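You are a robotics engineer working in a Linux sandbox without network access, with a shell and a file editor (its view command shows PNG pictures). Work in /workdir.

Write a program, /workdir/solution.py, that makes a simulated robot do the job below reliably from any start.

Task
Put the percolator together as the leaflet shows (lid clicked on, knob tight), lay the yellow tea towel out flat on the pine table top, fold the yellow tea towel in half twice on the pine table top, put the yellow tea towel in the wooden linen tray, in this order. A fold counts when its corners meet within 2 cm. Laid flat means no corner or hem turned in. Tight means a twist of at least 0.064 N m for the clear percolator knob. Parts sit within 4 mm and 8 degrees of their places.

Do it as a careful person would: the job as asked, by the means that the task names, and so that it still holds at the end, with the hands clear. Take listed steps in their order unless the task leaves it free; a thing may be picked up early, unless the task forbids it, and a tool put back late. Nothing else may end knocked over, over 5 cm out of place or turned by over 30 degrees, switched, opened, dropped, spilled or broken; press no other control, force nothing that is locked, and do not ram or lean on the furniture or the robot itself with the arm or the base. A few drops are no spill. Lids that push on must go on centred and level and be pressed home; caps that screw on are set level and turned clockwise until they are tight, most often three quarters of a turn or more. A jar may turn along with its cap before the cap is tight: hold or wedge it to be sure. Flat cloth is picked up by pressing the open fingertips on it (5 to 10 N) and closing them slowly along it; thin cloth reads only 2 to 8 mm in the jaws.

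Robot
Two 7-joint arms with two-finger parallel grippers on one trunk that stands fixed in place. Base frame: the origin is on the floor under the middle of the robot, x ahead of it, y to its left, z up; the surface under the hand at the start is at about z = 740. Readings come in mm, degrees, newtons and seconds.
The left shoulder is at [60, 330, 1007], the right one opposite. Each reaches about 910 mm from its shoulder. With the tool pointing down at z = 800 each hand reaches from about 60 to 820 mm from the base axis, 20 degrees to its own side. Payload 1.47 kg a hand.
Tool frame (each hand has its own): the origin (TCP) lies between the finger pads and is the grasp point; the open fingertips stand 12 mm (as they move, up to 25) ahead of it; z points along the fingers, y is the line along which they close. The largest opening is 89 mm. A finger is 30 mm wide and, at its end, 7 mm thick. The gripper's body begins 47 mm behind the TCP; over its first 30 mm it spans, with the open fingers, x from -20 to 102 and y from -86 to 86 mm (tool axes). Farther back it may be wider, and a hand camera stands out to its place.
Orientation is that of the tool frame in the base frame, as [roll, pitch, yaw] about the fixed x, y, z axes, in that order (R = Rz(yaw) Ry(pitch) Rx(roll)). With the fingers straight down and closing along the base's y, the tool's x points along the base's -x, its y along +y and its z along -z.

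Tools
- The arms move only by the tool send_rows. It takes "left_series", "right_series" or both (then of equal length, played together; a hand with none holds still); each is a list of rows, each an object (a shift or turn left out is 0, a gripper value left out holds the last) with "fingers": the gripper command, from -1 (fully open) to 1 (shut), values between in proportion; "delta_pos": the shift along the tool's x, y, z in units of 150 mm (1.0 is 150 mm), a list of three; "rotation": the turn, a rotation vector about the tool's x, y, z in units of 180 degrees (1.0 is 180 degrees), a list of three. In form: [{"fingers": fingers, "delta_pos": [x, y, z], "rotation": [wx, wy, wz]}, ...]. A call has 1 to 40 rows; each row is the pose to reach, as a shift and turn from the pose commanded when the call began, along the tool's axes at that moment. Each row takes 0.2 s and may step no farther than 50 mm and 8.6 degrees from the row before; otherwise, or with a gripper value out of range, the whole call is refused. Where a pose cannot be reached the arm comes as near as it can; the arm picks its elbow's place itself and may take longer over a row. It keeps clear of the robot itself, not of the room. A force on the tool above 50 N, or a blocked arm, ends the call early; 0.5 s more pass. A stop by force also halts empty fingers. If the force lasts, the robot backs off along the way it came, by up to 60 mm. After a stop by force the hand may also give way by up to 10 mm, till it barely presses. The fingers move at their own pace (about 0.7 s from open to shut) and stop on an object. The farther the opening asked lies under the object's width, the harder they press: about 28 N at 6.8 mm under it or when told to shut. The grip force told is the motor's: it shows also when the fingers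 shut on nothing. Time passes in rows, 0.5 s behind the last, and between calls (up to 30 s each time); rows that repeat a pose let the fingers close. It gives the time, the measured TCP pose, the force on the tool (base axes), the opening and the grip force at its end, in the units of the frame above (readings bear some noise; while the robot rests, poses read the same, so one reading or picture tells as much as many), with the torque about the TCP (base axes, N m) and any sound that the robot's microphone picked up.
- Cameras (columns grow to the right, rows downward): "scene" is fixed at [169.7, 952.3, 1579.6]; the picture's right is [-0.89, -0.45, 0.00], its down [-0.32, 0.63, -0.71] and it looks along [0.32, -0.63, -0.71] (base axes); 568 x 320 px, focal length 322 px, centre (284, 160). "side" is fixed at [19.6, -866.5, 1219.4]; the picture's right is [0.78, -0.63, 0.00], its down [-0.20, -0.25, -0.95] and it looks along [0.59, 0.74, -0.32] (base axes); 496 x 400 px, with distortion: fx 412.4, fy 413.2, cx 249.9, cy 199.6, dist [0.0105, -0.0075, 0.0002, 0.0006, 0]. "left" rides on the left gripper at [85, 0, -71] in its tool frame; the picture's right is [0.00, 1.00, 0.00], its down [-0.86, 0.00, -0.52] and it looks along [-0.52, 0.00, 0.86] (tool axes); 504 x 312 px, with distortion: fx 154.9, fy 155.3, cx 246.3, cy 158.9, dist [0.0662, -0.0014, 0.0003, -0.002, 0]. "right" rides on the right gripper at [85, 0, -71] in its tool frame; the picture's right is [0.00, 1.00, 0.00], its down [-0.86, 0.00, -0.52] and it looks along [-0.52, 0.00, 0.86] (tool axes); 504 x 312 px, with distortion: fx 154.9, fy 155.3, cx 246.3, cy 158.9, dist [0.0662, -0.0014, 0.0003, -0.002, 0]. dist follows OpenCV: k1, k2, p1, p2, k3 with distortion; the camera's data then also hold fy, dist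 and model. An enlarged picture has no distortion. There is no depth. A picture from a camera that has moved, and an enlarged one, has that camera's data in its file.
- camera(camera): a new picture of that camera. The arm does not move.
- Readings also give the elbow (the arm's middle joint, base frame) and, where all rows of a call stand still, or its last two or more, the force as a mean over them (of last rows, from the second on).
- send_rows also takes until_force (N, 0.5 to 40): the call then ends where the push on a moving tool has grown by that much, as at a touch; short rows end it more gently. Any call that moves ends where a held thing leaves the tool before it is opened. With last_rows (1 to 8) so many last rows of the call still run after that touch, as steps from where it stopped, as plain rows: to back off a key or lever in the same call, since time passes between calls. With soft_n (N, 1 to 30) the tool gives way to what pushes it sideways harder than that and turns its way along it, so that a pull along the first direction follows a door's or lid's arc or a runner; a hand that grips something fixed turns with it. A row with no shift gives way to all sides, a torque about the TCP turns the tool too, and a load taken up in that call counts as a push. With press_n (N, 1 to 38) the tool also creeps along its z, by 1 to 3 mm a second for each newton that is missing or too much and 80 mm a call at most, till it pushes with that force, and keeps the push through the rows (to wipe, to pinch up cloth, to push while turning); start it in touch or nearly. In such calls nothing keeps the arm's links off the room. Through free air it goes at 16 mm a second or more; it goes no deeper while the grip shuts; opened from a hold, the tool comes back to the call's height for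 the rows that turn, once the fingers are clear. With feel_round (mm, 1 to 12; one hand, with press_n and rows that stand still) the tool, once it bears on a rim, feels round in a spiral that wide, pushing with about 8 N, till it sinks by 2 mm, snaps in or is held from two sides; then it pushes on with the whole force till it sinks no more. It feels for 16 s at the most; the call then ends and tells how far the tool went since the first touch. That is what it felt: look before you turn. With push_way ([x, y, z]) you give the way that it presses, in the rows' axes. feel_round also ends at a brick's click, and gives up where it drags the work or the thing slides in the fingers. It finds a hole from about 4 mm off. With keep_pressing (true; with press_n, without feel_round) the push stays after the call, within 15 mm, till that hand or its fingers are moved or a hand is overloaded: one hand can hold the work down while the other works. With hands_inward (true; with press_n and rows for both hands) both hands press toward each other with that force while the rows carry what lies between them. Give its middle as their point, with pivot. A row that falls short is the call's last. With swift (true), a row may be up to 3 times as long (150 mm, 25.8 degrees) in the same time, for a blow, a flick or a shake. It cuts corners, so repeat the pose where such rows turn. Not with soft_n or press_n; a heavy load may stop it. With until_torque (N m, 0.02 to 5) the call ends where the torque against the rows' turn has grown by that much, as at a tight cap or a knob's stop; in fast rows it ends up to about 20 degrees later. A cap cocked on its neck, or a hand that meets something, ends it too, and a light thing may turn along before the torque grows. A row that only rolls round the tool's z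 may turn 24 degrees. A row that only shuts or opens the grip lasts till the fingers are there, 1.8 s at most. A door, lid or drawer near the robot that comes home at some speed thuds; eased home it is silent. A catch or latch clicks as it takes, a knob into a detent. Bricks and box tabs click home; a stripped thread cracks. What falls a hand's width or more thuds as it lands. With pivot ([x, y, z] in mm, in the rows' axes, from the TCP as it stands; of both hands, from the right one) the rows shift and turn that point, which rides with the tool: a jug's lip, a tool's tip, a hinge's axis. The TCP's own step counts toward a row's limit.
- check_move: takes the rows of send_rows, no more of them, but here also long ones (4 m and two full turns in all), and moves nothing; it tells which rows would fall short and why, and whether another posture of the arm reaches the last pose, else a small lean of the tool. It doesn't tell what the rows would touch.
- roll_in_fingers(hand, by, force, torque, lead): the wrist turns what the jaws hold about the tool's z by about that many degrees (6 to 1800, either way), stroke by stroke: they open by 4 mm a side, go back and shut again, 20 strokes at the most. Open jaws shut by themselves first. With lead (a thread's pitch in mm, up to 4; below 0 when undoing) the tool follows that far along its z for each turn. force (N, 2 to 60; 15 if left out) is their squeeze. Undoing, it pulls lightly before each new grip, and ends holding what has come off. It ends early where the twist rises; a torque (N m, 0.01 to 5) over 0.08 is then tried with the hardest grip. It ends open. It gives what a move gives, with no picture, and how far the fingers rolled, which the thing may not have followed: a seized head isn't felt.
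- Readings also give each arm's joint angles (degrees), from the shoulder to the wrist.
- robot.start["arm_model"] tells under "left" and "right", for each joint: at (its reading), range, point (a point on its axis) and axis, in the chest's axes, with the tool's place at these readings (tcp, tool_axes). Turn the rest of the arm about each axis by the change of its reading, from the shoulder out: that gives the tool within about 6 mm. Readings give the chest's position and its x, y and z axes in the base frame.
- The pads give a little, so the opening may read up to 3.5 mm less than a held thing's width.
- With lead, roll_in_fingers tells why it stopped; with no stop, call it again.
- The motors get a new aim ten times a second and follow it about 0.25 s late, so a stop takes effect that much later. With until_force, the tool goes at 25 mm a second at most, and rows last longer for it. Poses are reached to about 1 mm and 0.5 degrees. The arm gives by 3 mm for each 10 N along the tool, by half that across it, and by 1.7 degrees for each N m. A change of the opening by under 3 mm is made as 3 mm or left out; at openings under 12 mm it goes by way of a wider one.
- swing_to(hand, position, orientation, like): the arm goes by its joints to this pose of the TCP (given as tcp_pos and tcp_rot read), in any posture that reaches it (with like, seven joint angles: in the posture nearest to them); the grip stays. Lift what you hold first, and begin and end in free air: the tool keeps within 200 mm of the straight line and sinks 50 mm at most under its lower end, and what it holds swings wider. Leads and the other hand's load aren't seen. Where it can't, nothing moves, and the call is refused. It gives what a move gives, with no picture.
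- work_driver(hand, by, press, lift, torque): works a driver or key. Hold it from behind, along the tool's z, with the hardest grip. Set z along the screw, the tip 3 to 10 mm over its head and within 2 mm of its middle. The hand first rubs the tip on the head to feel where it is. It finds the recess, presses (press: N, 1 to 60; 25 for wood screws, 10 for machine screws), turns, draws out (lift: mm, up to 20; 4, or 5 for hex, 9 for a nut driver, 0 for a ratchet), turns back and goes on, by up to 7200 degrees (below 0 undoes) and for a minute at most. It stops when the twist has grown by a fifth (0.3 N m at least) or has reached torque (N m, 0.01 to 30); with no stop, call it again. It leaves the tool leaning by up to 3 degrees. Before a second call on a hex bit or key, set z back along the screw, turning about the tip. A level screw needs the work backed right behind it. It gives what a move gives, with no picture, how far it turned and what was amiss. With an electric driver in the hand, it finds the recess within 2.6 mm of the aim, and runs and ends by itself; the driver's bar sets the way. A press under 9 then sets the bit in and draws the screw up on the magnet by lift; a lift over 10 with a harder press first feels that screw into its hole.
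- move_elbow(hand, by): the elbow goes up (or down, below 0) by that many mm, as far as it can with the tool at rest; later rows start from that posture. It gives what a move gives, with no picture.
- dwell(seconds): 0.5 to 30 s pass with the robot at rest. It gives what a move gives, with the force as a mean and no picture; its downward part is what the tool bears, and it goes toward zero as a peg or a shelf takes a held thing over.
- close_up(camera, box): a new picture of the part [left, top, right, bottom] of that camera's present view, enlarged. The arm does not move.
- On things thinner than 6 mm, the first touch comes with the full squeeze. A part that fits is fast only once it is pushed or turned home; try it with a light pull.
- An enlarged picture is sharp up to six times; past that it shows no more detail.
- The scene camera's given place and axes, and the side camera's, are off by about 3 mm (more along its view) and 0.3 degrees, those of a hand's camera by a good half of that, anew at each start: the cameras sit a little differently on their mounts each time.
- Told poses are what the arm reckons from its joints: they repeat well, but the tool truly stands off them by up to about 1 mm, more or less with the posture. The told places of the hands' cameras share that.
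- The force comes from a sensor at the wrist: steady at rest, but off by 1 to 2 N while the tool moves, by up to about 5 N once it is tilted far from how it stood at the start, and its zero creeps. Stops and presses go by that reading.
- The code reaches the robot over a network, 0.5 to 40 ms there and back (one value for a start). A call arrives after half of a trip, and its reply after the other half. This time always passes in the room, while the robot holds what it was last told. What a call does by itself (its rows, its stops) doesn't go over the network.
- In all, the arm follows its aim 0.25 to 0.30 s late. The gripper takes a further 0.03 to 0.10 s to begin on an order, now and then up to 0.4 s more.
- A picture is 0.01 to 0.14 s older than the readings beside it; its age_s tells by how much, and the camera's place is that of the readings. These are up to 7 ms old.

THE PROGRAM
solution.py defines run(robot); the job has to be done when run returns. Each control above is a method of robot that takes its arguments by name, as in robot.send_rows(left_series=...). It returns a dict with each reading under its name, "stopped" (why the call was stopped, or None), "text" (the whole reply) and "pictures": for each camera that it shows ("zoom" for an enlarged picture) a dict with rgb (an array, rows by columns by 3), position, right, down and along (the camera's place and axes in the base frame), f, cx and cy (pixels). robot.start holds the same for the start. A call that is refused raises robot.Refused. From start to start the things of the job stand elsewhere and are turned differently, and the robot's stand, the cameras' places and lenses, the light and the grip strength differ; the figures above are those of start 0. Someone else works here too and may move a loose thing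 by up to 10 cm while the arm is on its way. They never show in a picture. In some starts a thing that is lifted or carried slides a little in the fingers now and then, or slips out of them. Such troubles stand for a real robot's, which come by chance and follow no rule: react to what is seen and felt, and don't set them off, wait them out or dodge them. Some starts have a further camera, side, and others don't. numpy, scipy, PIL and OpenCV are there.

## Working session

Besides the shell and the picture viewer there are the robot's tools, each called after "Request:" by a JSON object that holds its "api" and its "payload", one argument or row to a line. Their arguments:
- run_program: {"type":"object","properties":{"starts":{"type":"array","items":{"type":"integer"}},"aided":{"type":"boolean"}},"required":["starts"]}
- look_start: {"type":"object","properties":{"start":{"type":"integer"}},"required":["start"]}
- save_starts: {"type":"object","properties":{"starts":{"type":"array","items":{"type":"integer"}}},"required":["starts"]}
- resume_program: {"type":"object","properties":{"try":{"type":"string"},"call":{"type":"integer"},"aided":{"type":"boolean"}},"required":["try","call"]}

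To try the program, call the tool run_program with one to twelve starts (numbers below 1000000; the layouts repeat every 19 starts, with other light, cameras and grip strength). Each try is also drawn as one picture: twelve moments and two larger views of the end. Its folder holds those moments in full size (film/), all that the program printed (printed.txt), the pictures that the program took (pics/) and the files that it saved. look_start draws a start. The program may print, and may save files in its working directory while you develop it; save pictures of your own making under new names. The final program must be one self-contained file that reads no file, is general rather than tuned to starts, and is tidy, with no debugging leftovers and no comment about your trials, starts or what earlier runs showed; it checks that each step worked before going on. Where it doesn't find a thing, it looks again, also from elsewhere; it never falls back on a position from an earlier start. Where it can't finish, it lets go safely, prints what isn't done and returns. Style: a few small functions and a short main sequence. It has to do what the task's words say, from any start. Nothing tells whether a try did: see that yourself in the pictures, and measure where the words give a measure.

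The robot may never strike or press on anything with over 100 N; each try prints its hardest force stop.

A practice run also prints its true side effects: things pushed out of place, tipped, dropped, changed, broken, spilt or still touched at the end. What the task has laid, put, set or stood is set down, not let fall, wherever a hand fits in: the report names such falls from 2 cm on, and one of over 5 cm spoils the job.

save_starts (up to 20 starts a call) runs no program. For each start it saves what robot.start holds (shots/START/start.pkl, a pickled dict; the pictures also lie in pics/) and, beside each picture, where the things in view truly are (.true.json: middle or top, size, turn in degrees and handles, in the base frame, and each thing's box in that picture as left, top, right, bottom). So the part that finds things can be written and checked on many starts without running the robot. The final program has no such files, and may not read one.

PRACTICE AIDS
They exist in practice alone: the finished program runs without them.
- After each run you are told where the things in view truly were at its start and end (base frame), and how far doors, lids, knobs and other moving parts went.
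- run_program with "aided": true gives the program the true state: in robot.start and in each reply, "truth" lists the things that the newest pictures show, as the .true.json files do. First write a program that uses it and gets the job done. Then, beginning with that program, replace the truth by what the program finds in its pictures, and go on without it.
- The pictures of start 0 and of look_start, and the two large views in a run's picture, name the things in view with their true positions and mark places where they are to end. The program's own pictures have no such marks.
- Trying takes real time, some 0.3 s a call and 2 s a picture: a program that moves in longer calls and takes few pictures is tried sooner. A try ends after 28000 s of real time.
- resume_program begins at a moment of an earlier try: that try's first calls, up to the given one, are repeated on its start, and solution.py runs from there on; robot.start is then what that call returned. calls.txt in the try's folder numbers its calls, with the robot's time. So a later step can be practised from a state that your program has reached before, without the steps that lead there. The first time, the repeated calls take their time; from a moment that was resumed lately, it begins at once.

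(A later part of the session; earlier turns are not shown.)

```bash
cd /workdir/dev; cat p6_towel.py; cat e21.py e22.py v.py tw.py dbg.py
```

```text
# ---------------------------------------------------------------- handling the towel

Spot = collections.namedtuple("Spot", "pose gap shift")


def level_spot(point, yaw, gap):
    return Spot(pose(point, TABLE + fingertip(gap), yaw), gap, np.zeros(2))


def top_spot(tip):
    """A grip of the top layer alone, a little way in from a pointed place."""
    return level_spot(tip.point + 48 * toward(tip.inward), tip.inward + 90, 44.0)


def edge_spot(point, inward, bite, thickness=1.3):
    """A grip of an edge: one finger holds the cloth down, the other comes along the table and scoops it up."""
    gap, way = bite + 7.0, toward(inward)
    tilt = thickness / (gap + 7)
    middle = point + (bite - gap / 2 - tilt * fingertip(gap)) * way
    return Spot(pose(middle, TABLE + fingertip(gap), inward + 90, np.degrees(tilt) * way), gap, (gap / 2 - 1) * way)


def tip_spot(sight, tip, inward):
    """A grip of a pointed place: of a flat corner by the hem that lies across `inward`, else across the point."""
    if sight.squareness(tip) > 0.4:
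        swing = 45.0 if wrap(inward - tip.inward) > 0 else -45.0
        return edge_spot(tip.point + 17 * toward(tip.inward - swing), tip.inward + swing, BITE)
    middle = tip.point + 24 * toward(tip.inward)
    steps = np.arange(-40.0, 41.0)
    across = toward(tip.inward + 90)
    covered = steps[sight.at(sight.mask, middle + steps[:, None] * across)]
    low, high = (covered.min(), covered.max()) if len(covered) else (0.0, 0.0)
    return level_spot(middle + (low + high) / 2 * across, tip.inward, float(np.clip(high - low + 8, 46, 70)))


class Towel:
    """Both hands' work on the towel, within the clear part of the table from `low` to `high`."""

    def __init__(self, arms, low, high):
        self.arms, self.low, self.high = arms, np.array(low, float), np.array(high, float)
        self.mid = np.array([self.low[0] + 200.0, self.high[1] - 270.0])
        self.near_hem = max(self.low[0] + 15.0, min(self.high[0] - 372.0, 290.0))
        self.level_yaw, self.tried, self.hem_helps = {}, [], True

    def usable(self, hand, xy, yaw):
        """The nearest yaw that the wrist can take there."""
        return self.arms.yaw_for(hand, xy, np.clip(self.arms.wrist(hand, xy, yaw), -165.0, 165.0))

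    def park(self, *hands):
        goals = {h: pose((330, 450 * SIDE[h]), TABLE + 340, 70 * SIDE[h]) for h in hands}
        self.arms.travel(goals, TABLE + 260, gap=OPEN)
        for hand, goal in goals.items():
            self.arms.swing(hand, goal)

    def sight(self, low, high):
        plan = Plan([self.arms.picture("left", patch(low, high, TABLE))], low, high, TABLE + 2)
        return Sight(plan, (plan.xy > self.low + 2).all(-1) & (plan.xy[..., 0] < self.high[0] - 2))

    def look(self, across=0.0, closely=True):
        xy = np.array([self.mid[0] + 10.0, max(self.mid[1] + across, -40.0)])
        self.arms.travel({"left": pose(xy, TABLE + 380, self.usable("left", xy, 0.0), (-8, 0))}, TABLE + 260, gap=OPEN)
        sight = self.sight(self.low - [10, 20], self.high + [10, 60])
        if closely:
            sight = self.sight(np.floor(sight.outline.min(0) - 40), np.ceil(sight.outline.max(0) + 40))
        draw(self, sight)  #DBG
        return sight

    def cramp(self, hand, spot):
        """By how much the hand at this spot would be short of room or of reach."""
        place, ahead, across = spot.pose[:2], toward(spot.pose[3]), toward(spot.pose[3] + 90)
        fingers = np.array([place + a * ahead + b * across * (spot.gap / 2 + 7) for a in (-15, 15) for b in (-1, 1)])
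        body = np.array([place + a * ahead + b * across for a in (-102, 20) for b in (-70, 70)])
        radius = norm(place - self.arms.shoulder[hand])
        return max(0.0, self.low[1] + 25 - fingers[:, 1].min(), fingers[:, 1].max() - self.high[1] - 10,
                   self.low[0] + 5 - place[0], fingers[:, 0].max() - self.high[0] + 3,
                   *(body.max(0) - self.high - [40, 70]), radius - 675, 195 - radius,
                   abs(self.arms.wrist(hand, place, spot.pose[3])) - 168)

    def facing(self, hand, spot, span):
        """The spot, turned so that the wrist can later point the cloth's `span` at the other hand."""
        turn = wrap(-90.0 * SIDE[hand] - span)
        best = min((spot._replace(pose=turned(spot.pose, 180.0 * k)) for k in range(-4, 5)),
                   key=lambda s: 50 * self.cramp(hand, s) + abs(SIDE[hand] * (s.pose[3] + turn) - 60.0))
        self.level_yaw[hand] = best.pose[3] + turn
        return best

    def touch_down(self, spots, press):
        """Set the fingertips on their spots."""
        arms = self.arms
        mark(spots)  #DBG
        if arms.travel({h: raised(s.pose, 70) for h, s in spots.items()}, TABLE + 200):
            raise Failed("the towel is out of reach")
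        for hand, spot in spots.items():
            arms.fingers([hand], spot.gap)
        arms.move({h: raised(s.pose, 45) for h, s in spots.items()}, speed=100)
        arms.move({h: raised(s.pose, 2) for h, s in spots.items()}, speed=25, until_force=press)
        series = {h + "_series": arms.rows(h, [arms.aim[h]] * 4, [None] * 4) for h in spots}
        arms.call("send_rows", spots, **series, press_n=press)
        if max(arms.place(h)[2] - s.pose[2] for h, s in spots.items()) > 22:
            raise Failed("something is in the way of the fingers")

    def pinch(self, spots):
        arms = self.arms
        self.tried += [spot.pose[:2] for spot in spots.values()]
        self.touch_down(spots, 7)
        gaps = {h: s.gap for h, s in spots.items()}
        for _ in range(8):
            if not arms.work_fingers({h: (gaps[h], 0.0, s.shift * gaps[h] / s.gap) for h, s in spots.items()}, 7):
                break
            gaps = {h: arms.gap(h) for h in spots}
        say(arms, 'shut', *spots)  #DBG
        self.carry({h: raised(arms.aim[h], 20) for h in spots}, speed=60)
        if min(arms.gap(h) for h in spots) < 1.3:
            raise Failed("the grip of the towel is too slight")

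    def holds(self, hand):
        return 0.8 < self.arms.gap(hand) < 18

    def carry(self, ways, speed=130.0):
        if self.arms.move(ways, speed=speed):
            raise Failed("the towel could not be carried on")
        if not all(self.holds(h) for h in ways):
            raise Failed("the towel is not in the hand")

    def smooth_out(self, way, apart=np.zeros(2)):
        """Let go, and stroke the pinched-up ends out along this way without touching what lies flat."""
        arms = self.arms
        arms.fingers(HANDS, 21.0)
        ends = {h: shifted(arms.aim[h], 42 * way) for h in HANDS}
        arms.move({h: [end, shifted(raised(end, 70), SIDE[h] * apart)] for h, end in ends.items()}, speed=80)

    def let_go(self):
        """Set down whatever the hands hold, in the middle of the clear part."""
        arms = self.arms
        holding = sorted((h for h in HANDS if self.holds(h)), key=lambda h: arms.aim[h][2])
        for hand in sorted(HANDS, key=lambda h: holding.index(h) if h in holding else -1):
            place = arms.aim[hand]
            if hand in holding and place[2] > TABLE + 70:
                xy = self.mid + [60, 150 * SIDE[hand]]
                yaw = self.usable(hand, xy, place[3])
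                arms.move({hand: [pose(xy - [60, 40 * SIDE[hand]], place[2], yaw), pose(xy, TABLE + 45, yaw)]}, speed=150)
            arms.fingers([hand], max(50.0, arms.gap(hand)))
            arms.move({hand: raised(arms.aim[hand], 60)})
            self.park(hand)

    # ---- spreading

    def trail(self):
        """Let the towel hang from the right hand, then draw it over the table: its lowest corner comes last."""
        arms = self.arms

        def at(across, height, lean):
            xy = self.mid + [0, across]
            return pose(xy, TABLE + height, self.usable("right", xy, -30.0), lean * unit(xy - arms.shoulder["right"]))

        self.carry({"right": [raised(arms.aim["right"], 120), at(190, 570, 55)]}, speed=200)
        arms.wait(1.0)
        self.carry({"right": [at(170, 520, 48), at(-130, 270, 0), at(-250, 230, 0)]})

    def abreast(self, x, height, width, lean=0.0):
        """Poses for the hands side by side."""
        places = {h: np.array([x, self.mid[1] + SIDE[h] * width / 2]) for h in HANDS}
        return {h: pose(xy, TABLE + height, self.usable(h, xy, self.level_yaw[h]), (lean, 0)) for h, xy in places.items()}

    def carry_abreast(self, *stations):
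        way = [self.abreast(*station) for station in stations]
        self.carry({h: [poses[h] for poses in way] for h in HANDS})

    def stretch(self, most):
        """Lift the towel between the hands and draw it taut; returns how far apart they get."""
        arms, x = self.arms, self.low[0] + 170.0
        width = min(norm(arms.place("left") - arms.place("right")), 280.0)
        self.carry({h: raised(arms.aim[h], max(0.0, TABLE + 120 - arms.aim[h][2])) for h in HANDS})
        self.carry_abreast((x, 400, width))
        arms.move(self.abreast(x, 400, most), speed=25, until_force=2.0)
        width = norm(arms.place("left") - arms.place("right"))
        log('WIDTH', round(width), arms.gap('left'), arms.gap('right'), arms.force('left'), [round(arms.aim[h][3]) for h in HANDS])  #DBG
        return width

    def lay(self, width, length):
        """Draw the hanging towel over the table's front edge, and down flat behind it."""
        edge, end = self.low[0], self.near_hem + length
        self.carry_abreast((edge - 15, 380, width, -22), (edge - 15, length - 28, width, -22), (edge + 140, 130, width),
                           (end - 40, 50, width), (end, 31, width))
        self.smooth_out(toward(0))

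    def hem_spots(self, sight):
        """Grips for the ends of the likeliest long hem that the hands can get at, if there is one."""
        for score, left, right, inward in sight.long_hems():
            spots = {hand: self.facing(hand, tip_spot(sight, tip, inward), heading(other.point - tip.point))
                     for hand, tip, other in (("left", left, right), ("right", right, left))}
            log('HEM', round(score, 2), [(round(s.gap), round(self.cramp(h, s))) for h, s in spots.items()]) if score > 0.55 else 0  #DBG
            if score > 0.55 and max(self.cramp(h, s) for h, s in spots.items()) < 6:
                return spots
        return None

    def first_spot(self, sight):
        """Where to take the towel to let it hang: best by one of its own corners."""
        middle = sight.outline.mean(0)
        choices = [(-9.0, level_spot(middle, 0.0, 60.0), 0.0)]
        for tip in sight.tips:
            worth = sight.squareness(tip) + norm(tip.point - middle) / 100
            choices += [(worth, tip_spot(sight, tip, tip.inward + turn), tip.inward) for turn in (-45, 45)]
            choices += [(worth - (0.5 if self.hem_helps else -0.5), top_spot(tip), tip.inward)]

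        def promise(choice):
            spot = self.facing("right", *choice[1:])
            used = sum(norm(spot.pose[:2] - earlier) < 30 for earlier in self.tried[-3:])
            return choice[0] - 2 * used - self.cramp("right", spot) - 10 * bool(self.cramp("right", spot))

        return self.facing("right", *max(choices, key=promise)[1:])

    def lay_by_diagonal(self, sight):
        """Hang the towel from a tip, take the corner that trails, and lay it down from these two."""
        arms = self.arms
        self.park("left")
        self.pinch({"right": self.first_spot(sight)})
        self.trail()
        sight = self.look(110, closely=False)
        tip = max(sight.tips, key=lambda t: t.point[1])
        log('TRAIL', round(tip.point[1] - arms.place("right")[1]), round(sight.squareness(tip), 1))  #DBG
        spot = self.facing("left", tip_spot(sight, tip, tip.inward + 45 * np.sign(wrap(-90 - tip.inward))), tip.inward)
        if tip.point[1] < arms.place("right")[1] + 270 or self.cramp("left", spot):
            self.park("left")
            down = shifted(raised(arms.aim["right"], -180), (0, 10))
            arms.move({"right": down}, speed=130)
            raise Failed("the towel trails too short")
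        self.pinch({"left": spot})
        self.lay(self.stretch(500.0) - 20, 260)

    def spread(self, sight):
        spots = self.hem_spots(sight) if self.hem_helps else None
        if spots:
            self.pinch(spots)
            self.lay(self.stretch(LONG) - 6, SHORT - BITE)
        else:
            self.lay_by_diagonal(sight)
        return bool(spots)

    # ---- folding

    def fold_toward(self, sight):
        """Bring the far hem onto the near one."""
        near_left, near_right, far_right, far_left = sight.corners
        across = unit(far_right - far_left)
        starts = {"left": far_left + 17 * across, "right": far_right - 17 * across}
        ends = {"left": near_left + 17 * across, "right": near_right - 17 * across}
        way = unit(near_left + near_right - far_left - far_right)
        spots = {h: self.facing(h, edge_spot(starts[h], heading(way), BITE), -90 * SIDE[h]) for h in HANDS}
        self.pinch(spots)

        def at(hand, run, height, lean):
            place = starts[hand] + run / SHORT * (ends[hand] - starts[hand])
            return pose(place - 25 * np.radians(lean) * way, TABLE + 25 + height, spots[hand].pose[3], lean * way)

        stations = ((BITE + 34, 36, 0), (SHORT / 2, SHORT / 2 - BITE - 5, 0), (SHORT - BITE - 31, 38, 15), (SHORT - BITE + F1, 9, 15))
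        self.carry({h: [at(h, *station) for station in stations] for h in HANDS}, speed=80)
        self.smooth_out(way)

    def fold_across(self, sight):
        """Bring the left end onto the right one, with one hand behind the other."""
        def stand(end, way, run, height):
            """The left hand at the loose corners and the right one at the crease, leaning apart."""
            back = toward(heading(way) + 90)
            return {h: pose(end + run * way + inset * back, TABLE + 25 + height, heading(back) + yaw, lean * back)
                    for h, inset, yaw, lean in (("left", IN[0], 0, IN[2]), ("right", IN[1], -180, -IN[3]))}

        def carry(*stands):
            self.carry({h: [s[h] for s in stands] for h in HANDS}, speed=80)

        near_left, end, _, far_left = sight.corners
        way, bite, side = unit(end - near_left), BITE2, unit(far_left - near_left)
        spots = {}
        for hand, p in stand(near_left, way, 0, 0).items():
            spot = edge_spot(near_left + norm(p[:2] - near_left) * side, heading(way), bite, 1.0)
            spots[hand] = spot._replace(pose=np.r_[spot.pose[:3], p[3], spot.pose[4:] + p[4:]])
        self.arms.travel({"left": pose((300, 330), TABLE + 260, 0)}, TABLE + 260)
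        self.pinch(spots)
        drag = max(0.0, -190 - end[1])
        carry(stand(near_left, way, 125, 115), stand(near_left, way, LONG / 2 - 95 - drag - min(drag, 40), 150),
              stand(near_left, way, LONG / 2 - drag, LONG / 2 - bite - 10))
        below = self.arms.place("left")[1] - 50
        sight = self.sight(np.array([self.low[0], below - 260]), np.array([self.near_hem + 260, below]))
        draw(self, sight); corners = sight.corners  #DBG
        end, way = corners[1], unit(corners[1] - corners[0])
        carry(stand(end, way, -bite - 45, 50), stand(end, way, F2 - bite, 15))
        self.smooth_out(way, 10 * toward(heading(way) - 90))
        self.arms.move({h: shifted(raised(self.arms.aim[h], 100), (0, 150 * SIDE[h])) for h in HANDS})

    def put_in(self, sight, middle, yaw):
        """Take the folded towel by its spine, draw it over the tray's far wall and down inside."""
        arms, bite = self.arms, 80.0
        near_left, near_right, far_right, far_left = sight.corners
        spine, way = (near_left + far_left) / 2, unit(near_right + far_right - near_left - far_left)
        spot = edge_spot(spine, heading(way), bite, 5.0)
        spot = spot._replace(pose=turned(spot.pose, -180), shift=spot.shift + BIAS * way)
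        self.park("left")
        self.pinch({"right": spot})
        length, back = 165.0, toward(yaw + 180)

        def at(run, height):
            return pose(middle + (run - 136.5) * back, TABLE + 31 + height, yaw - 90)

        lifted = [pose(spine + run * way, TABLE + height, spot.pose[3]) for run, height in ((110, 155), (150, 245))]
        self.carry({"right": lifted + [at(-50, 220)]})
        towel_truth(arms, 'right')  #DBG
        self.carry({"right": [at(-50, length), at(30, length - 10), at(100, 120), at(length - 15, 70),
                              at(length + 12, 35), at(length + 26, 15)]}, speed=80)
        arms.fingers(["right"], [0, 0, 0], press_n=4)
        arms.work_fingers({"right": (10.0, 76.0, 23 * back)}, 4)
        arms.move({"right": raised(arms.aim["right"], 120)}, speed=100)
def cloth(tw, rounds=9, stage=0):
    a = tw.arms
    tw.park('left', 'right'); by_hem = False
    for _ in range(rounds):
        try:
            S = tw.look()
            if S.is_box(LONG, SHORT, 12): log('FOLD1'); stage = 1; tw.fold_toward(S)
            elif stage >= 1 and S.is_box(LONG, SHORT / 2 + 3, 18): log('FOLD2'); stage = 2; tw.fold_across(S)
            elif stage >= 2 and S.is_box(LONG / 2 + 3, SHORT / 2 + 3, 22):
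                log('AWAY'); tw.put_in(S, tw.tray, 0.0)
                a.move({'right': pose(tw.tray + [40, 0], TABLE + 260, -20)}); near_look(tw, 'right', tw.tray, 'end', 160); log('DONE', a.now['t']); return
            else:
                tw.hem_helps = not (stage or by_hem and S.mask.sum() < 0.68 * LONG * SHORT)
                stage, by_hem = 0, False
                by_hem = tw.spread(S)
        except Failed as trouble:
            log('TROUBLE', trouble); tw.let_go()
        tw.park('right', 'left')
        if a.now['t'] > LIMIT: break
    tw.look()
F1 = 17.0; F2 = 12.0; BIAS = 3.0; BITE = 38.0; BITE2 = 42.0; LIMIT = 480; IN = (18, 151, 6, 6)
def run(robot):
    a = Arms(Spy(robot)); a.camera_shift['left'] = np.array([0.8, 0, 0.4]); tw = Towel(a, (215, -396), (623.5, 194)); tw.tray = np.array([396, -508.0])
    cloth(tw, 2, 1)
F1 = 8.0; F2 = 7.0; BIAS = 3.0; BITE = 31.0; BITE2 = 35.0; LIMIT = 480
def run(robot):
    global BITE, BITE2
    k = int(robot.start['truth'][0]['centre'][0]) if 'centre' in robot.start['truth'][0] else 0
    BITE, BITE2 = (31.0, 38.0)[k % 2], (36.0, 46.0)[k // 2 % 2]; log('VAR', BITE, BITE2)
    a = Arms(Spy(robot)); cloth(true_zone(a, robot), 10)
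_N = [0]; _LAST = []
def mark(spots):
    if not _LAST: return
    im, px, f = _LAST
    for s in spots.values():
        for k in (-1, 1):
            c = s.pose[:2] + k * (s.gap / 2 + 3) * toward(s.pose[3] + 90); cv2.line(im, px(c - 15 * toward(s.pose[3])), px(c + 15 * toward(s.pose[3])), (0, 0, 0), 4)
    cv2.imwrite(f, im[::-1, ::-1, ::-1])
def towel_truth(arms, *cams):
    for c in cams:
        try: arms.robot.camera(camera=c)
        except Exception: continue
    return true_corners(arms)
def true_corners(arms):
    for t in arms.robot.seen:
        if t['name'] == 'yellow tea towel':
            log('   true', np.array(t['own_corners']).astype(int).tolist(), 'open', t['lies_open'], 'top', t['top_z']); return np.array(t['own_corners'])
def draw(tw, S, tag=''):
    plan = S.plan; c = true_corners(tw.arms) if hasattr(tw.arms.robot, 'seen') else None
    _N[0] += 1
    np.savez_compressed(f'q{_N[0]:02d}_{tag}.npz', rgb=plan.rgb, seen=plan.seen, low=plan.low, zone=np.r_[tw.low, tw.high], true=c if c is not None else np.zeros(0))
    im = plan.rgb.copy()
    q = np.clip(((S.outline - plan.low) / plan.cell).round().astype(int), 0, np.array(im.shape[:2]) - 1); im[q[:, 0], q[:, 1]] = (0, 0, 255)
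    px = lambda w: tuple(int(k) for k in ((w[:2] - plan.low) / plan.cell)[::-1])
    for t in S.tips: cv2.line(im, px(t.point), px(t.point + 30 * toward(t.inward)), (255, 0, 0), 2)
    for k in ([] if c is None else c): cv2.circle(im, px(k), 6, (0, 120, 0) if k[2] < 748 else (255, 0, 255), 2)
    hems = S.long_hems(); cv2.polylines(im, [np.array([px(k) for k in S.corners])], True, (255, 0, 255), 1)
    for h in hems[:1]: cv2.line(im, px(h[1].point), px(h[2].point), (0, 255, 255) if h[0] > 0.7 else (90, 90, 90), 2)
    cv2.imwrite(f'p{_N[0]:02d}_{tag}.png', im[::-1, ::-1, ::-1]); _LAST[:] = [im, px, f'p{_N[0]:02d}_{tag}.png']
    log(f'LOOK{_N[0]}', tag, 'area', round(S.mask.sum() / LONG / SHORT, 3), 'hems', [round(h[0], 2) for h in hems[:3]])
def true_zone(a, robot, move=True):
    pc = Percolator(a); a.swing('left', pc.upright((400, 330), TABLE + 440)); persist(pc.calibrate)
    T = {t['name']: t for t in robot.start['truth']}
    a.swing('left', pose((380, 330), 1080, 45)); a.swing('right', pose((380, -330), 1080, -45))
    T.update(truth(robot, 'right', 'left'))
    a.move({'right': pose((430, -50), 1100, -20)}); T.update(truth(robot, 'right'))
    x0 = T['pine table top']['top'][0] - 405
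    D = T['draining tray']; ang = np.radians(D['yaw'] + 90)
    left = min(D['centre'][1] - 135 * np.cos(ang) - 105 * abs(np.sin(ang)), T['percolator pot']['centre'][1] - 145)
    width = min(590, left - (T['pine table top']['top'][1] - 497 - 190 + 225))
    L = T['linen box']; c = np.array(L['top'][:2]); ang = L['yaw'] + 90
    g = c + toward(ang - 90) * 109.5
    yaw = a.easy_yaw('right', g, ang, 180, wrist=0)
    if move:
        a.travel({'right': pose(g, 785, yaw)}, 900, gap=45); a.fingers(['right'], 0)
        a.move({'right': pose([x0 + 180, left - width - 222], 786, yaw - ang)}, speed=100); a.fingers(['right'], 45); a.move({'right': raised(a.aim['right'], 120)})
    F = T['percolator leaflet']; c = np.array(F['centre'][:2]); foot = c[0] - 96.5; ang = F['yaw'] + 90
    front = foot - 210 * abs(np.sin(np.radians(ang))); want = x0 + 15 + 375
    if front < want and move:
        goal = min(foot + 40, max(want, foot + 3))
        def at(x, zz): return {h: pose((x, c[1] - 30 + 110 * SIDE[h]), zz, 20 * SIDE[h]) for h in HANDS}
        x = foot - 140 * abs(np.sin(np.radians(ang))) - 30
        a.travel(at(x, 772), 950, gap=0); a.move(at(goal - 13, 772), speed=50); a.move(at(goal - 30, 950))
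        front = goal
    tw = Towel(a, (x0, left - width), (front, left)); log('zone', tw.low, tw.high); tw.tray = np.array([x0 + 180, left - width - 112.5])
    return tw
def jaws(a, h, tag, r=38):
    v = a.picture(h, cube(a.place(h) - [0, 0, 25], r) * [1, 1, 1]); _N[0] += 1
    cv2.imwrite(f'j{_N[0]:02d}_{tag}.png', v.rgb[..., ::-1])
def near_look(tw, h, xy, tag, half=90):
    a = tw.arms; low, high = np.array(xy[:2]) - half, np.array(xy[:2]) + half
    plan = Plan([a.picture(h, patch(low, high, TABLE))], low, high, TABLE + 1, 0.5); c = true_corners(a); _N[0] += 1
    cv2.imwrite(f'j{_N[0]:02d}_{tag}.png', plan.rgb[::-1, ::-1, ::-1]); return c
def rect(S):
    box = cv2.boxPoints(cv2.minAreaRect(S.outline.astype(np.float32)))
    box = box[np.argsort(box[:, 0])]
    near, far = [p[np.argsort(-p[:, 1])] for p in (box[:2], box[2:])]
    def snap(p):
        t = min(S.tips, key=lambda t: norm(t.point - p)); return t.point if norm(t.point - p) < 25 else p
    return np.array([snap(p) for p in (*near, *far)])   # near left, near right, far left, far right
def side(a, xy, tag, r=150):
    cam = 'side'
    v = View(a.robot.camera(camera=cam)['pictures'][cam], 0); true_corners(a); _N[0] += 1
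    cv2.imwrite(f'j{_N[0]:02d}_{tag}.png', a.robot.close_up(camera=cam, box=v.box_round(cube(xy, r) * [1, 1, 1]))['pictures']['zoom']['rgb'][..., ::-1])
import time as _time, pickle as _pickle
np.set_printoptions(precision=1, suppress=True, linewidth=200)
_T0 = _time.time()
def log(*a):
    with open('log.txt', 'a') as f: print(f'[{_time.time()-_T0:5.0f}]', *a, file=f)
def say(arms, tag, *hands):
    n = arms.now
    for h in hands or HANDS:
        log(tag, 't', n['t'], h[0], arms.pose(h), 'F', arms.force(h), 'gap', arms.gap(h), n[h + '_gripper_force'], 'q', np.array(n[h + '_joint angles']).round(0).astype(int), (n['stopped'] or '')[:90], *[f'{k[:25]}: {str(v)[:110]}' for k, v in n.items() if ('reach' in k and k.startswith(h)) or 'sound' in k or 'hear' in k])
_TRUTH = {}
def truth(robot, *cams):
    for c in cams:
        r = robot.camera(camera=c)
        for t in r.get('truth', []): _TRUTH[t['name']] = t
    return _TRUTH
def corners(robot, cam='scene'):
    _TRUTH.pop('yellow tea towel', None)
    for c in (cam, 'side', 'right', 'left'):
        t = truth(robot, c).get('yellow tea towel')
        if t: break
    log('towel', np.array(t['own_corners']).astype(int).tolist(), 'open', t['lies_open'], 'top', t['top_z'])
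    return np.array(t['own_corners'])
def cube(c, r):
    return np.array(c, float) + np.array([[i, j, k] for i in (-1, 1) for j in (-1, 1) for k in (-1, 1)]) * r
def snap(arms, cam, c, r):
    try:
        v = View(arms.robot.camera(camera=cam)['pictures'][cam]); return arms.robot.close_up(camera=cam, box=v.box_round(cube(c, r)))
    except Exception as e: log('snap', e)
class Spy:
    """Keeps the truth of the newest picture."""
    def __init__(self, robot): self._r = robot; self.seen = []
    def __getattr__(self, k):
        f = getattr(self._r, k)
        if k != 'camera': return f
        def g(**kw):
            r = f(**kw); self.seen = r.get('truth', []); return r
        return g
def knob_truth(a):
    T = truth(a.robot, 'left'); log('    ', [(k[-4:], T[k]['centre'], T[k]['yaw'], T[k]['tilt'], T[k]['foot_top_z'][0]) for k in ('clear percolator knob', 'percolator lid', 'percolator pot') if k in T])
```

```bash
cd /workdir; cat mk.sh; cat dev/p5_percolator.py dev/p3_parts_see.py
```

```text
#!/bin/bash
cd /workdir/dev; cat p0_head.py p1_arms.py p2_view.py p3_parts_see.py p4_towel_see.py dbg.py "$@" > ../solution.py; cd ..; python3 -c "import solution"; date
# ---------------------------------------------------------------- the percolator

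# In the leaflet's order: width in the jaws, height of the fingertips over the part's foot,
# the part's own height, and the height of its foot over the table once it is set in.
PARTS = {"stem": (8.0, 85.0, 128.0, 4.0),
         "basket": (13.5, 12.0, 40.0, 74.0),
         "spreader": (16.0, 3.5, 12.0, 114.0),
         "lid": (32.0, 15.0, 25.0, 119.0),
         "knob": (40.0, 8.0, 29.0, 137.0)}
OVER_POT = TABLE + 200.0


class Percolator:
    """The left hand's work on the percolator."""

    def __init__(self, arms):
        self.arms = arms
        self.places = {}

    def upright(self, xy, z, wrist=150.0):
        return pose(xy, z, self.arms.yaw_for("left", xy, wrist))

    def measure(self, name, near, reach=12.0, level=False, drops=(0.0,)):
        radius, height, _ = RINGS[name][0]
        shown = np.concatenate([circle(near + [0, 0, height - drop], radius + reach) for drop in drops])
        foot, share = fit_rings(self.arms.picture("left", shown), RINGS[name], near, reach, level, drops)
        log('   seen', name, foot, round(share, 2), 'near', near, [(t['centre'], t['tilt']) for t in self.arms.robot.seen if name in t['name']])  #DBG
        return foot, share

    def look_down(self, xy, height):
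        """Bring the camera straight over a place."""
        goal = self.upright(xy, height)
        goal[:2] += 72.0 * toward(goal[3])
        self.arms.travel({"left": goal}, max(height, OVER_POT))

    def likely_places(self, name):
        """Where it was last seen, then the best matches in pictures from several sides."""
        if name in self.places:
            yield self.places[name]
        z = TABLE + {"pot": 0.0, "lid on": PARTS["lid"][3]}.get(name, 4.0)
        for stand in ((400, 330), (340, 180), (380, 500)):
            self.arms.travel({"left": self.upright(stand, TABLE + 440)}, OVER_POT + 100)
            views = [self.arms.picture("left", patch((x, stand[1] - 250), (x + 290, stand[1] + 250), z + 40))
                     for x in (450, 200)]
            for other in PARTS.keys() - self.places.keys() - {name}:
                self.places[other] = best_places(views, RINGS[other], TABLE + 4.0)[0]
            yield from best_places(views, RINGS[name], z)

    def find(self, name, height=TABLE + 165):
        for near in self.likely_places(name):
            self.look_down(near, height)
            foot, share = self.measure(name, near, level=name == "knob")
            if share > 0.7 and abs(foot[2] - near[2]) < 10:
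                self.places[name] = foot
                return foot
        raise Failed(f"the percolator's {name} was not found")

    def calibrate(self):
        """Learn how the camera sits on the hand, from the pot's rim seen from opposite sides."""
        pot, seen = self.find("pot", OVER_POT + 60), []
        for wrist in (-30.0, 150.0):
            self.arms.travel({"left": self.upright(pot, OVER_POT + 60, wrist)}, OVER_POT + 60)
            seen.append(self.measure("pot", pot))
        (first, share), (second, other_share) = seen
        shift = np.r_[(first - second)[:2] / 2, TABLE - (first + second)[2] / 2]
        if min(share, other_share) < 0.7 or norm(shift) > 12:
            raise Failed("the pot's rim was not seen clearly")
        self.arms.camera_shift["left"] += self.arms.axes("left").T @ shift
        self.places["pot"] = second + shift
        log('shift', self.arms.camera_shift['left'])  #DBG

    def pick(self, name):
        """Grip a part; returns how far its foot hangs under the TCP."""
        arms, (width, tips, tall, _) = self.arms, PARTS[name]
        foot = self.find(name)
        hang = tips + fingertip(width)
        grip = self.upright(foot, foot[2] + hang)
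        arms.travel({"left": raised(grip, tall - tips + 14)}, TABLE + 165, gap=width + 14)
        seen, share = self.measure(name, foot)
        if share < 0.5 or norm(seen - foot) > 7:
            raise Failed(f"the {name} is no longer where it was")
        arms.move({"left": grip}, speed=25, until_force=6)
        if arms.place("left")[2] < grip[2] + 4:
            arms.fingers(["left"], 0)
        say(arms, name + ' held', 'left')  #DBG
        self.check_hold(name)
        return arms.place("left")[2] - foot[2]

    def holds(self, name):
        return abs(self.arms.gap("left") - PARTS[name][0]) < 4

    def check_hold(self, name):
        if not self.holds(name):
            raise Failed(f"the percolator's {name} is not in the hand")

    def target(self, name, height):
        """The axis that the part has to go down on."""
        if name == "knob":
            self.places.setdefault("lid on", self.places["pot"] + [0, 0, PARTS["lid"][3]])
            return self.find("lid on", height)
        pot = self.find("pot", height)
        if name in ("basket", "spreader"):
            return self.stem_tip(pot)
        return pot

    def stem_tip(self, pot):
        tip, share = self.measure("tip", np.r_[pot[:2], TABLE + PARTS["stem"][3]], reach=6.0, level=True)
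        return tip if share > 0.6 else pot

    def lower(self, name, hang):
        """Carry the part over the pot and lower it to its seat; returns whether it got there."""
        arms, seat = self.arms, TABLE + PARTS[name][3]
        height = max(seat + 30, TABLE + 155) + hang
        axis = self.target(name, max(height, OVER_POT))
        self.check_hold(name)
        arms.travel({"left": self.upright(axis, height)}, height, speed=120)
        offset = np.array([0.0, 0.0, -hang])
        if name != "knob":
            foot, share = self.measure(name, arms.place("left") + offset, reach=7.0, drops=np.arange(-2.0, 32.0, 2.0))
            offset = foot - arms.place("left") if share > 0.5 else offset
        self.check_hold(name)
        home = self.upright(axis - offset, seat - offset[2])
        arms.move({"left": raised(home, height - home[2])})
        touched = arms.move({"left": raised(home, -4)}, speed=25, until_force=5)
        say(arms, f'down {offset} high {arms.place("left")[2] - home[2]:.1f}', 'left')  #DBG
        if touched and arms.place("left")[2] > home[2] + 3.5 and name == "knob":
            arms.fingers(["left"], [0], press_n=8, feel_round=3)
        self.check_hold(name)
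        return touched and arms.place("left")[2] < home[2] + (24 if name == "knob" else 3.5)

    def click_lid(self):
        for force in (14, 22, 30, 38):
            self.arms.fingers(["left"], [0] * 7, press_n=force)
            say(self.arms, f'pressed {force}', 'left')  #DBG
            if "snap" in str(self.arms.now.get("heard")):
                return

    def regrip_knob(self, stand):
        """Grip the knob afresh, a little toward the pot's first stand so that the pot does not wander."""
        arms, (width, tips, _, seat) = self.arms, PARTS["knob"]
        height = TABLE + seat + tips + 3 + fingertip(width)
        arms.fingers(["left"], width + 20)
        arms.move({"left": self.upright(self.places["lid on"], height)})
        axis, share = self.measure("lid's rim", self.places["lid on"], reach=8.0, level=True)
        axis = self.places["lid on"] = axis if share > 0.5 else self.places["lid on"]
        arms.move({"left": self.upright(axis + np.clip(0.4 * (stand - axis), -2.5, 2.5), height)})
        arms.fingers(["left"], 0)
        self.check_hold("knob")

    def twist(self, angle, spin, press, **options):
        """Turn clockwise, pressing down so that the pot stays; returns the turn that was made."""
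        arms = self.arms
        arms.fingers(["left"], [0, 0], press_n=press)
        yaw = arms.aim["left"][3]
        arms.move({"left": turned(arms.aim["left"], -angle)}, spin=spin, press_n=press, **options)
        say(arms, f'turn {arms.now["left_ft_torque"]}', 'left'); knob_truth(arms)  #DBG
        return yaw - arms.aim["left"][3]

    def is_tight(self):
        """Draw the knob on in small turns, and read the twist at rest."""
        for _ in range(4):
            self.twist(3.0, spin=8, press=22)
            if self.arms.now["left_ft_torque"][2] > 0.22:
                return True
        return False

    def screw_knob(self):
        total, stand = 0.0, self.places["lid on"]
        for _ in range(20):
            self.regrip_knob(stand)
            total += self.twist(75.0, spin=25, press=14, until_torque=0.14)
            if (self.arms.now["stopped"] or self.arms.now["left_ft_torque"][2] > 0.12) and self.is_tight():
                if total > 250:
                    return
                total += self.twist(-30.0, spin=25, press=14)
        raise Failed("the percolator's knob did not get tight")

    def let_go(self, name):
        self.arms.fingers(["left"], PARTS[name][0] + 14)
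        self.arms.move({"left": raised(self.arms.aim["left"], 45)}, speed=120)

    def put_back(self, name, hang):
        """Stand the part where it was taken from, if the hand still has it."""
        if self.holds(name):
            stand = self.upright(self.places[name], self.places[name][2] + hang)
            self.arms.travel({"left": raised(stand, 40)}, OVER_POT + 60)
            self.arms.move({"left": raised(stand, -4)}, speed=25, until_force=4)
        self.let_go(name)

    def is_home(self, name):
        pot, seat = self.places["pot"], TABLE + PARTS[name][3]
        self.look_down(pot, OVER_POT + 10)
        foot, share = self.measure("tip" if name == "stem" else name, np.r_[pot[:2], seat], level=name == "stem")
        return share > 0.6 and norm((foot - pot)[:2]) < 10 and abs(foot[2] - seat) < 4

    def fit(self, name):
        hang = self.pick(name)
        try:
            if not any(self.lower(name, hang) for _ in range(4)):
                raise Failed(f"the percolator's {name} does not go in")
        except Failed:
            self.put_back(name, hang)
            raise
        if name == "lid":
            self.click_lid()
        if name != "knob":
            self.let_go(name)
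            if not self.is_home(name):
                raise Failed(f"the percolator's {name} does not sit in its place")


def persist(step, *arguments, tries=4):
    """Do a step, and begin it anew where it fails."""
    for left in reversed(range(tries)):
        try:
            return step(*arguments)
        except Failed as trouble:
            log('TROUBLE', trouble)  #DBG
            if not left:
                raise


def assemble_percolator(arms):
    percolator = Percolator(arms)
    arms.swing("left", percolator.upright((400, 330), TABLE + 440))
    persist(percolator.calibrate)
    for name in PARTS:
        persist(percolator.fit, name)
    percolator.screw_knob()
    percolator.let_go("knob")


# ---------------------------------------------------------------- seeing round parts

# A part's round edges: radius, height over its foot, and 1 where the pale side is the inner one.
RINGS = {"pot": [(40.9, 125, -1)],
         "stem": [(25.2, 1, 1)],
         "tip": [(2.85, 128, 1)],
         "basket": [(36.2, 40, 1), (33.5, 40, -1), (4.2, 40, -1)],
         "spreader": [(37.2, 2, 1), (4.2, 12, -1)],
         "lid": [(45.1, 8, 1), (11.75, 25, -1)],
         "knob": [(17.35, 19.4, 1)]}
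RINGS.update({"lid on": RINGS["lid"], "lid's rim": RINGS["lid"][:1]})


def paleness(rgb):
    """Steel and glass are pale in all three colours; wood and the teal tray lack one."""
    return np.log(rgb.min(-1).astype(np.float32) + 25.0)


def ring_scores(views, rings, low, high, z, cell):
    """How well each place suits the foot of a part with these rings, from -1 to 1."""
    margin = int(50 / cell)
    total = 0.0
    for radius, height, sign in rings:
        plan = Plan(views, np.subtract(low, margin * cell), np.add(high, margin * cell), z + height, cell)
        slope = np.array(np.gradient(cv2.GaussianBlur(paleness(plan.rgb), (0, 0), 0.7)))
        slope *= morph(plan.seen, cv2.MORPH_ERODE, 3) / (np.hypot(*slope) + 0.03)
        out = np.mgrid[-margin:margin + 1, -margin:margin + 1] * cell
        far = np.hypot(*out) + 1e-6
        band = np.exp(-0.5 * ((far - radius) / (0.6 * cell)) ** 2)
        total = total - sign * sum(cv2.filter2D(s, -1, o / far * band / band.sum()) for s, o in zip(slope, out))
    inner = np.s_[margin:-margin, margin:-margin]
    return plan.xy[inner], total[inner] / len(rings)


def best_places(views, rings, z, count=2):
    """The places on the table's left half that suit these rings best."""
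    xy, scores = ring_scores(views, rings, (190, 20), (760, 640), z, 1.5)
    peaks = scores == ndimage.maximum_filter(scores, 25)
    return [np.r_[place, z] for place in xy[peaks][np.argsort(-scores[peaks])[:count]]]


def ring_edges(view, ring, foot, reach):
    """The rays through the sharpest change of tone along each spoke of a ring."""
    radius, height, sign = ring
    spokes = toward(np.arange(0, 360, 5 if radius > 6 else 15)).T
    radii = radius + np.linspace(-reach, reach, 41)
    points = foot + np.dstack([radii[:, None, None] * spokes, np.full((len(radii), len(spokes)), height)])
    tones = cv2.remap(view.rgb.min(-1).astype(np.float32), view.project(points).astype(np.float32), None,
                      cv2.INTER_LINEAR, borderMode=cv2.BORDER_REPLICATE)
    change = -sign * ndimage.gaussian_filter1d(tones, 2.5, axis=0, order=1, mode="nearest")
    return points[change.argmax(0), np.arange(len(spokes))] - view.eye


def fit_rings(view, rings, near, reach=12.0, level=False, drops=(0.0,)):
    """The foot of a part near this place, and the share of its edges that bear it out.

    Unless its `level` is known, the size of the rings tells how far away it is."""
    maps = [ring_scores([view], rings, near[:2] - reach, near[:2] + reach, near[2] - drop, 0.8) for drop in drops]
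    best = np.argmax([scores.max() for _, scores in maps])
    xy, scores = maps[best]
    foot = np.r_[xy.reshape(-1, 2)[scores.argmax()], near[2] - drops[best]]
    for width in (2.0, 1.2, 1.2):
        edges = [ring_edges(view, ring, foot, width) for ring in rings]

        def misses(guess):
            z = near[2] if level else guess[2]
            return np.concatenate([
                np.linalg.norm(view.eye[:2] + rays[:, :2] * (z + height - view.eye[2]) / rays[:, 2:] - guess[:2], axis=1)
                - radius for rays, (radius, height, _) in zip(edges, rings)])

        fit = least_squares(misses, foot, loss="cauchy", f_scale=0.25)
        foot = np.r_[fit.x[:2], near[2] if level else fit.x[2]]
    return foot, float(np.mean(np.abs(fit.fun) < 0.45))
```

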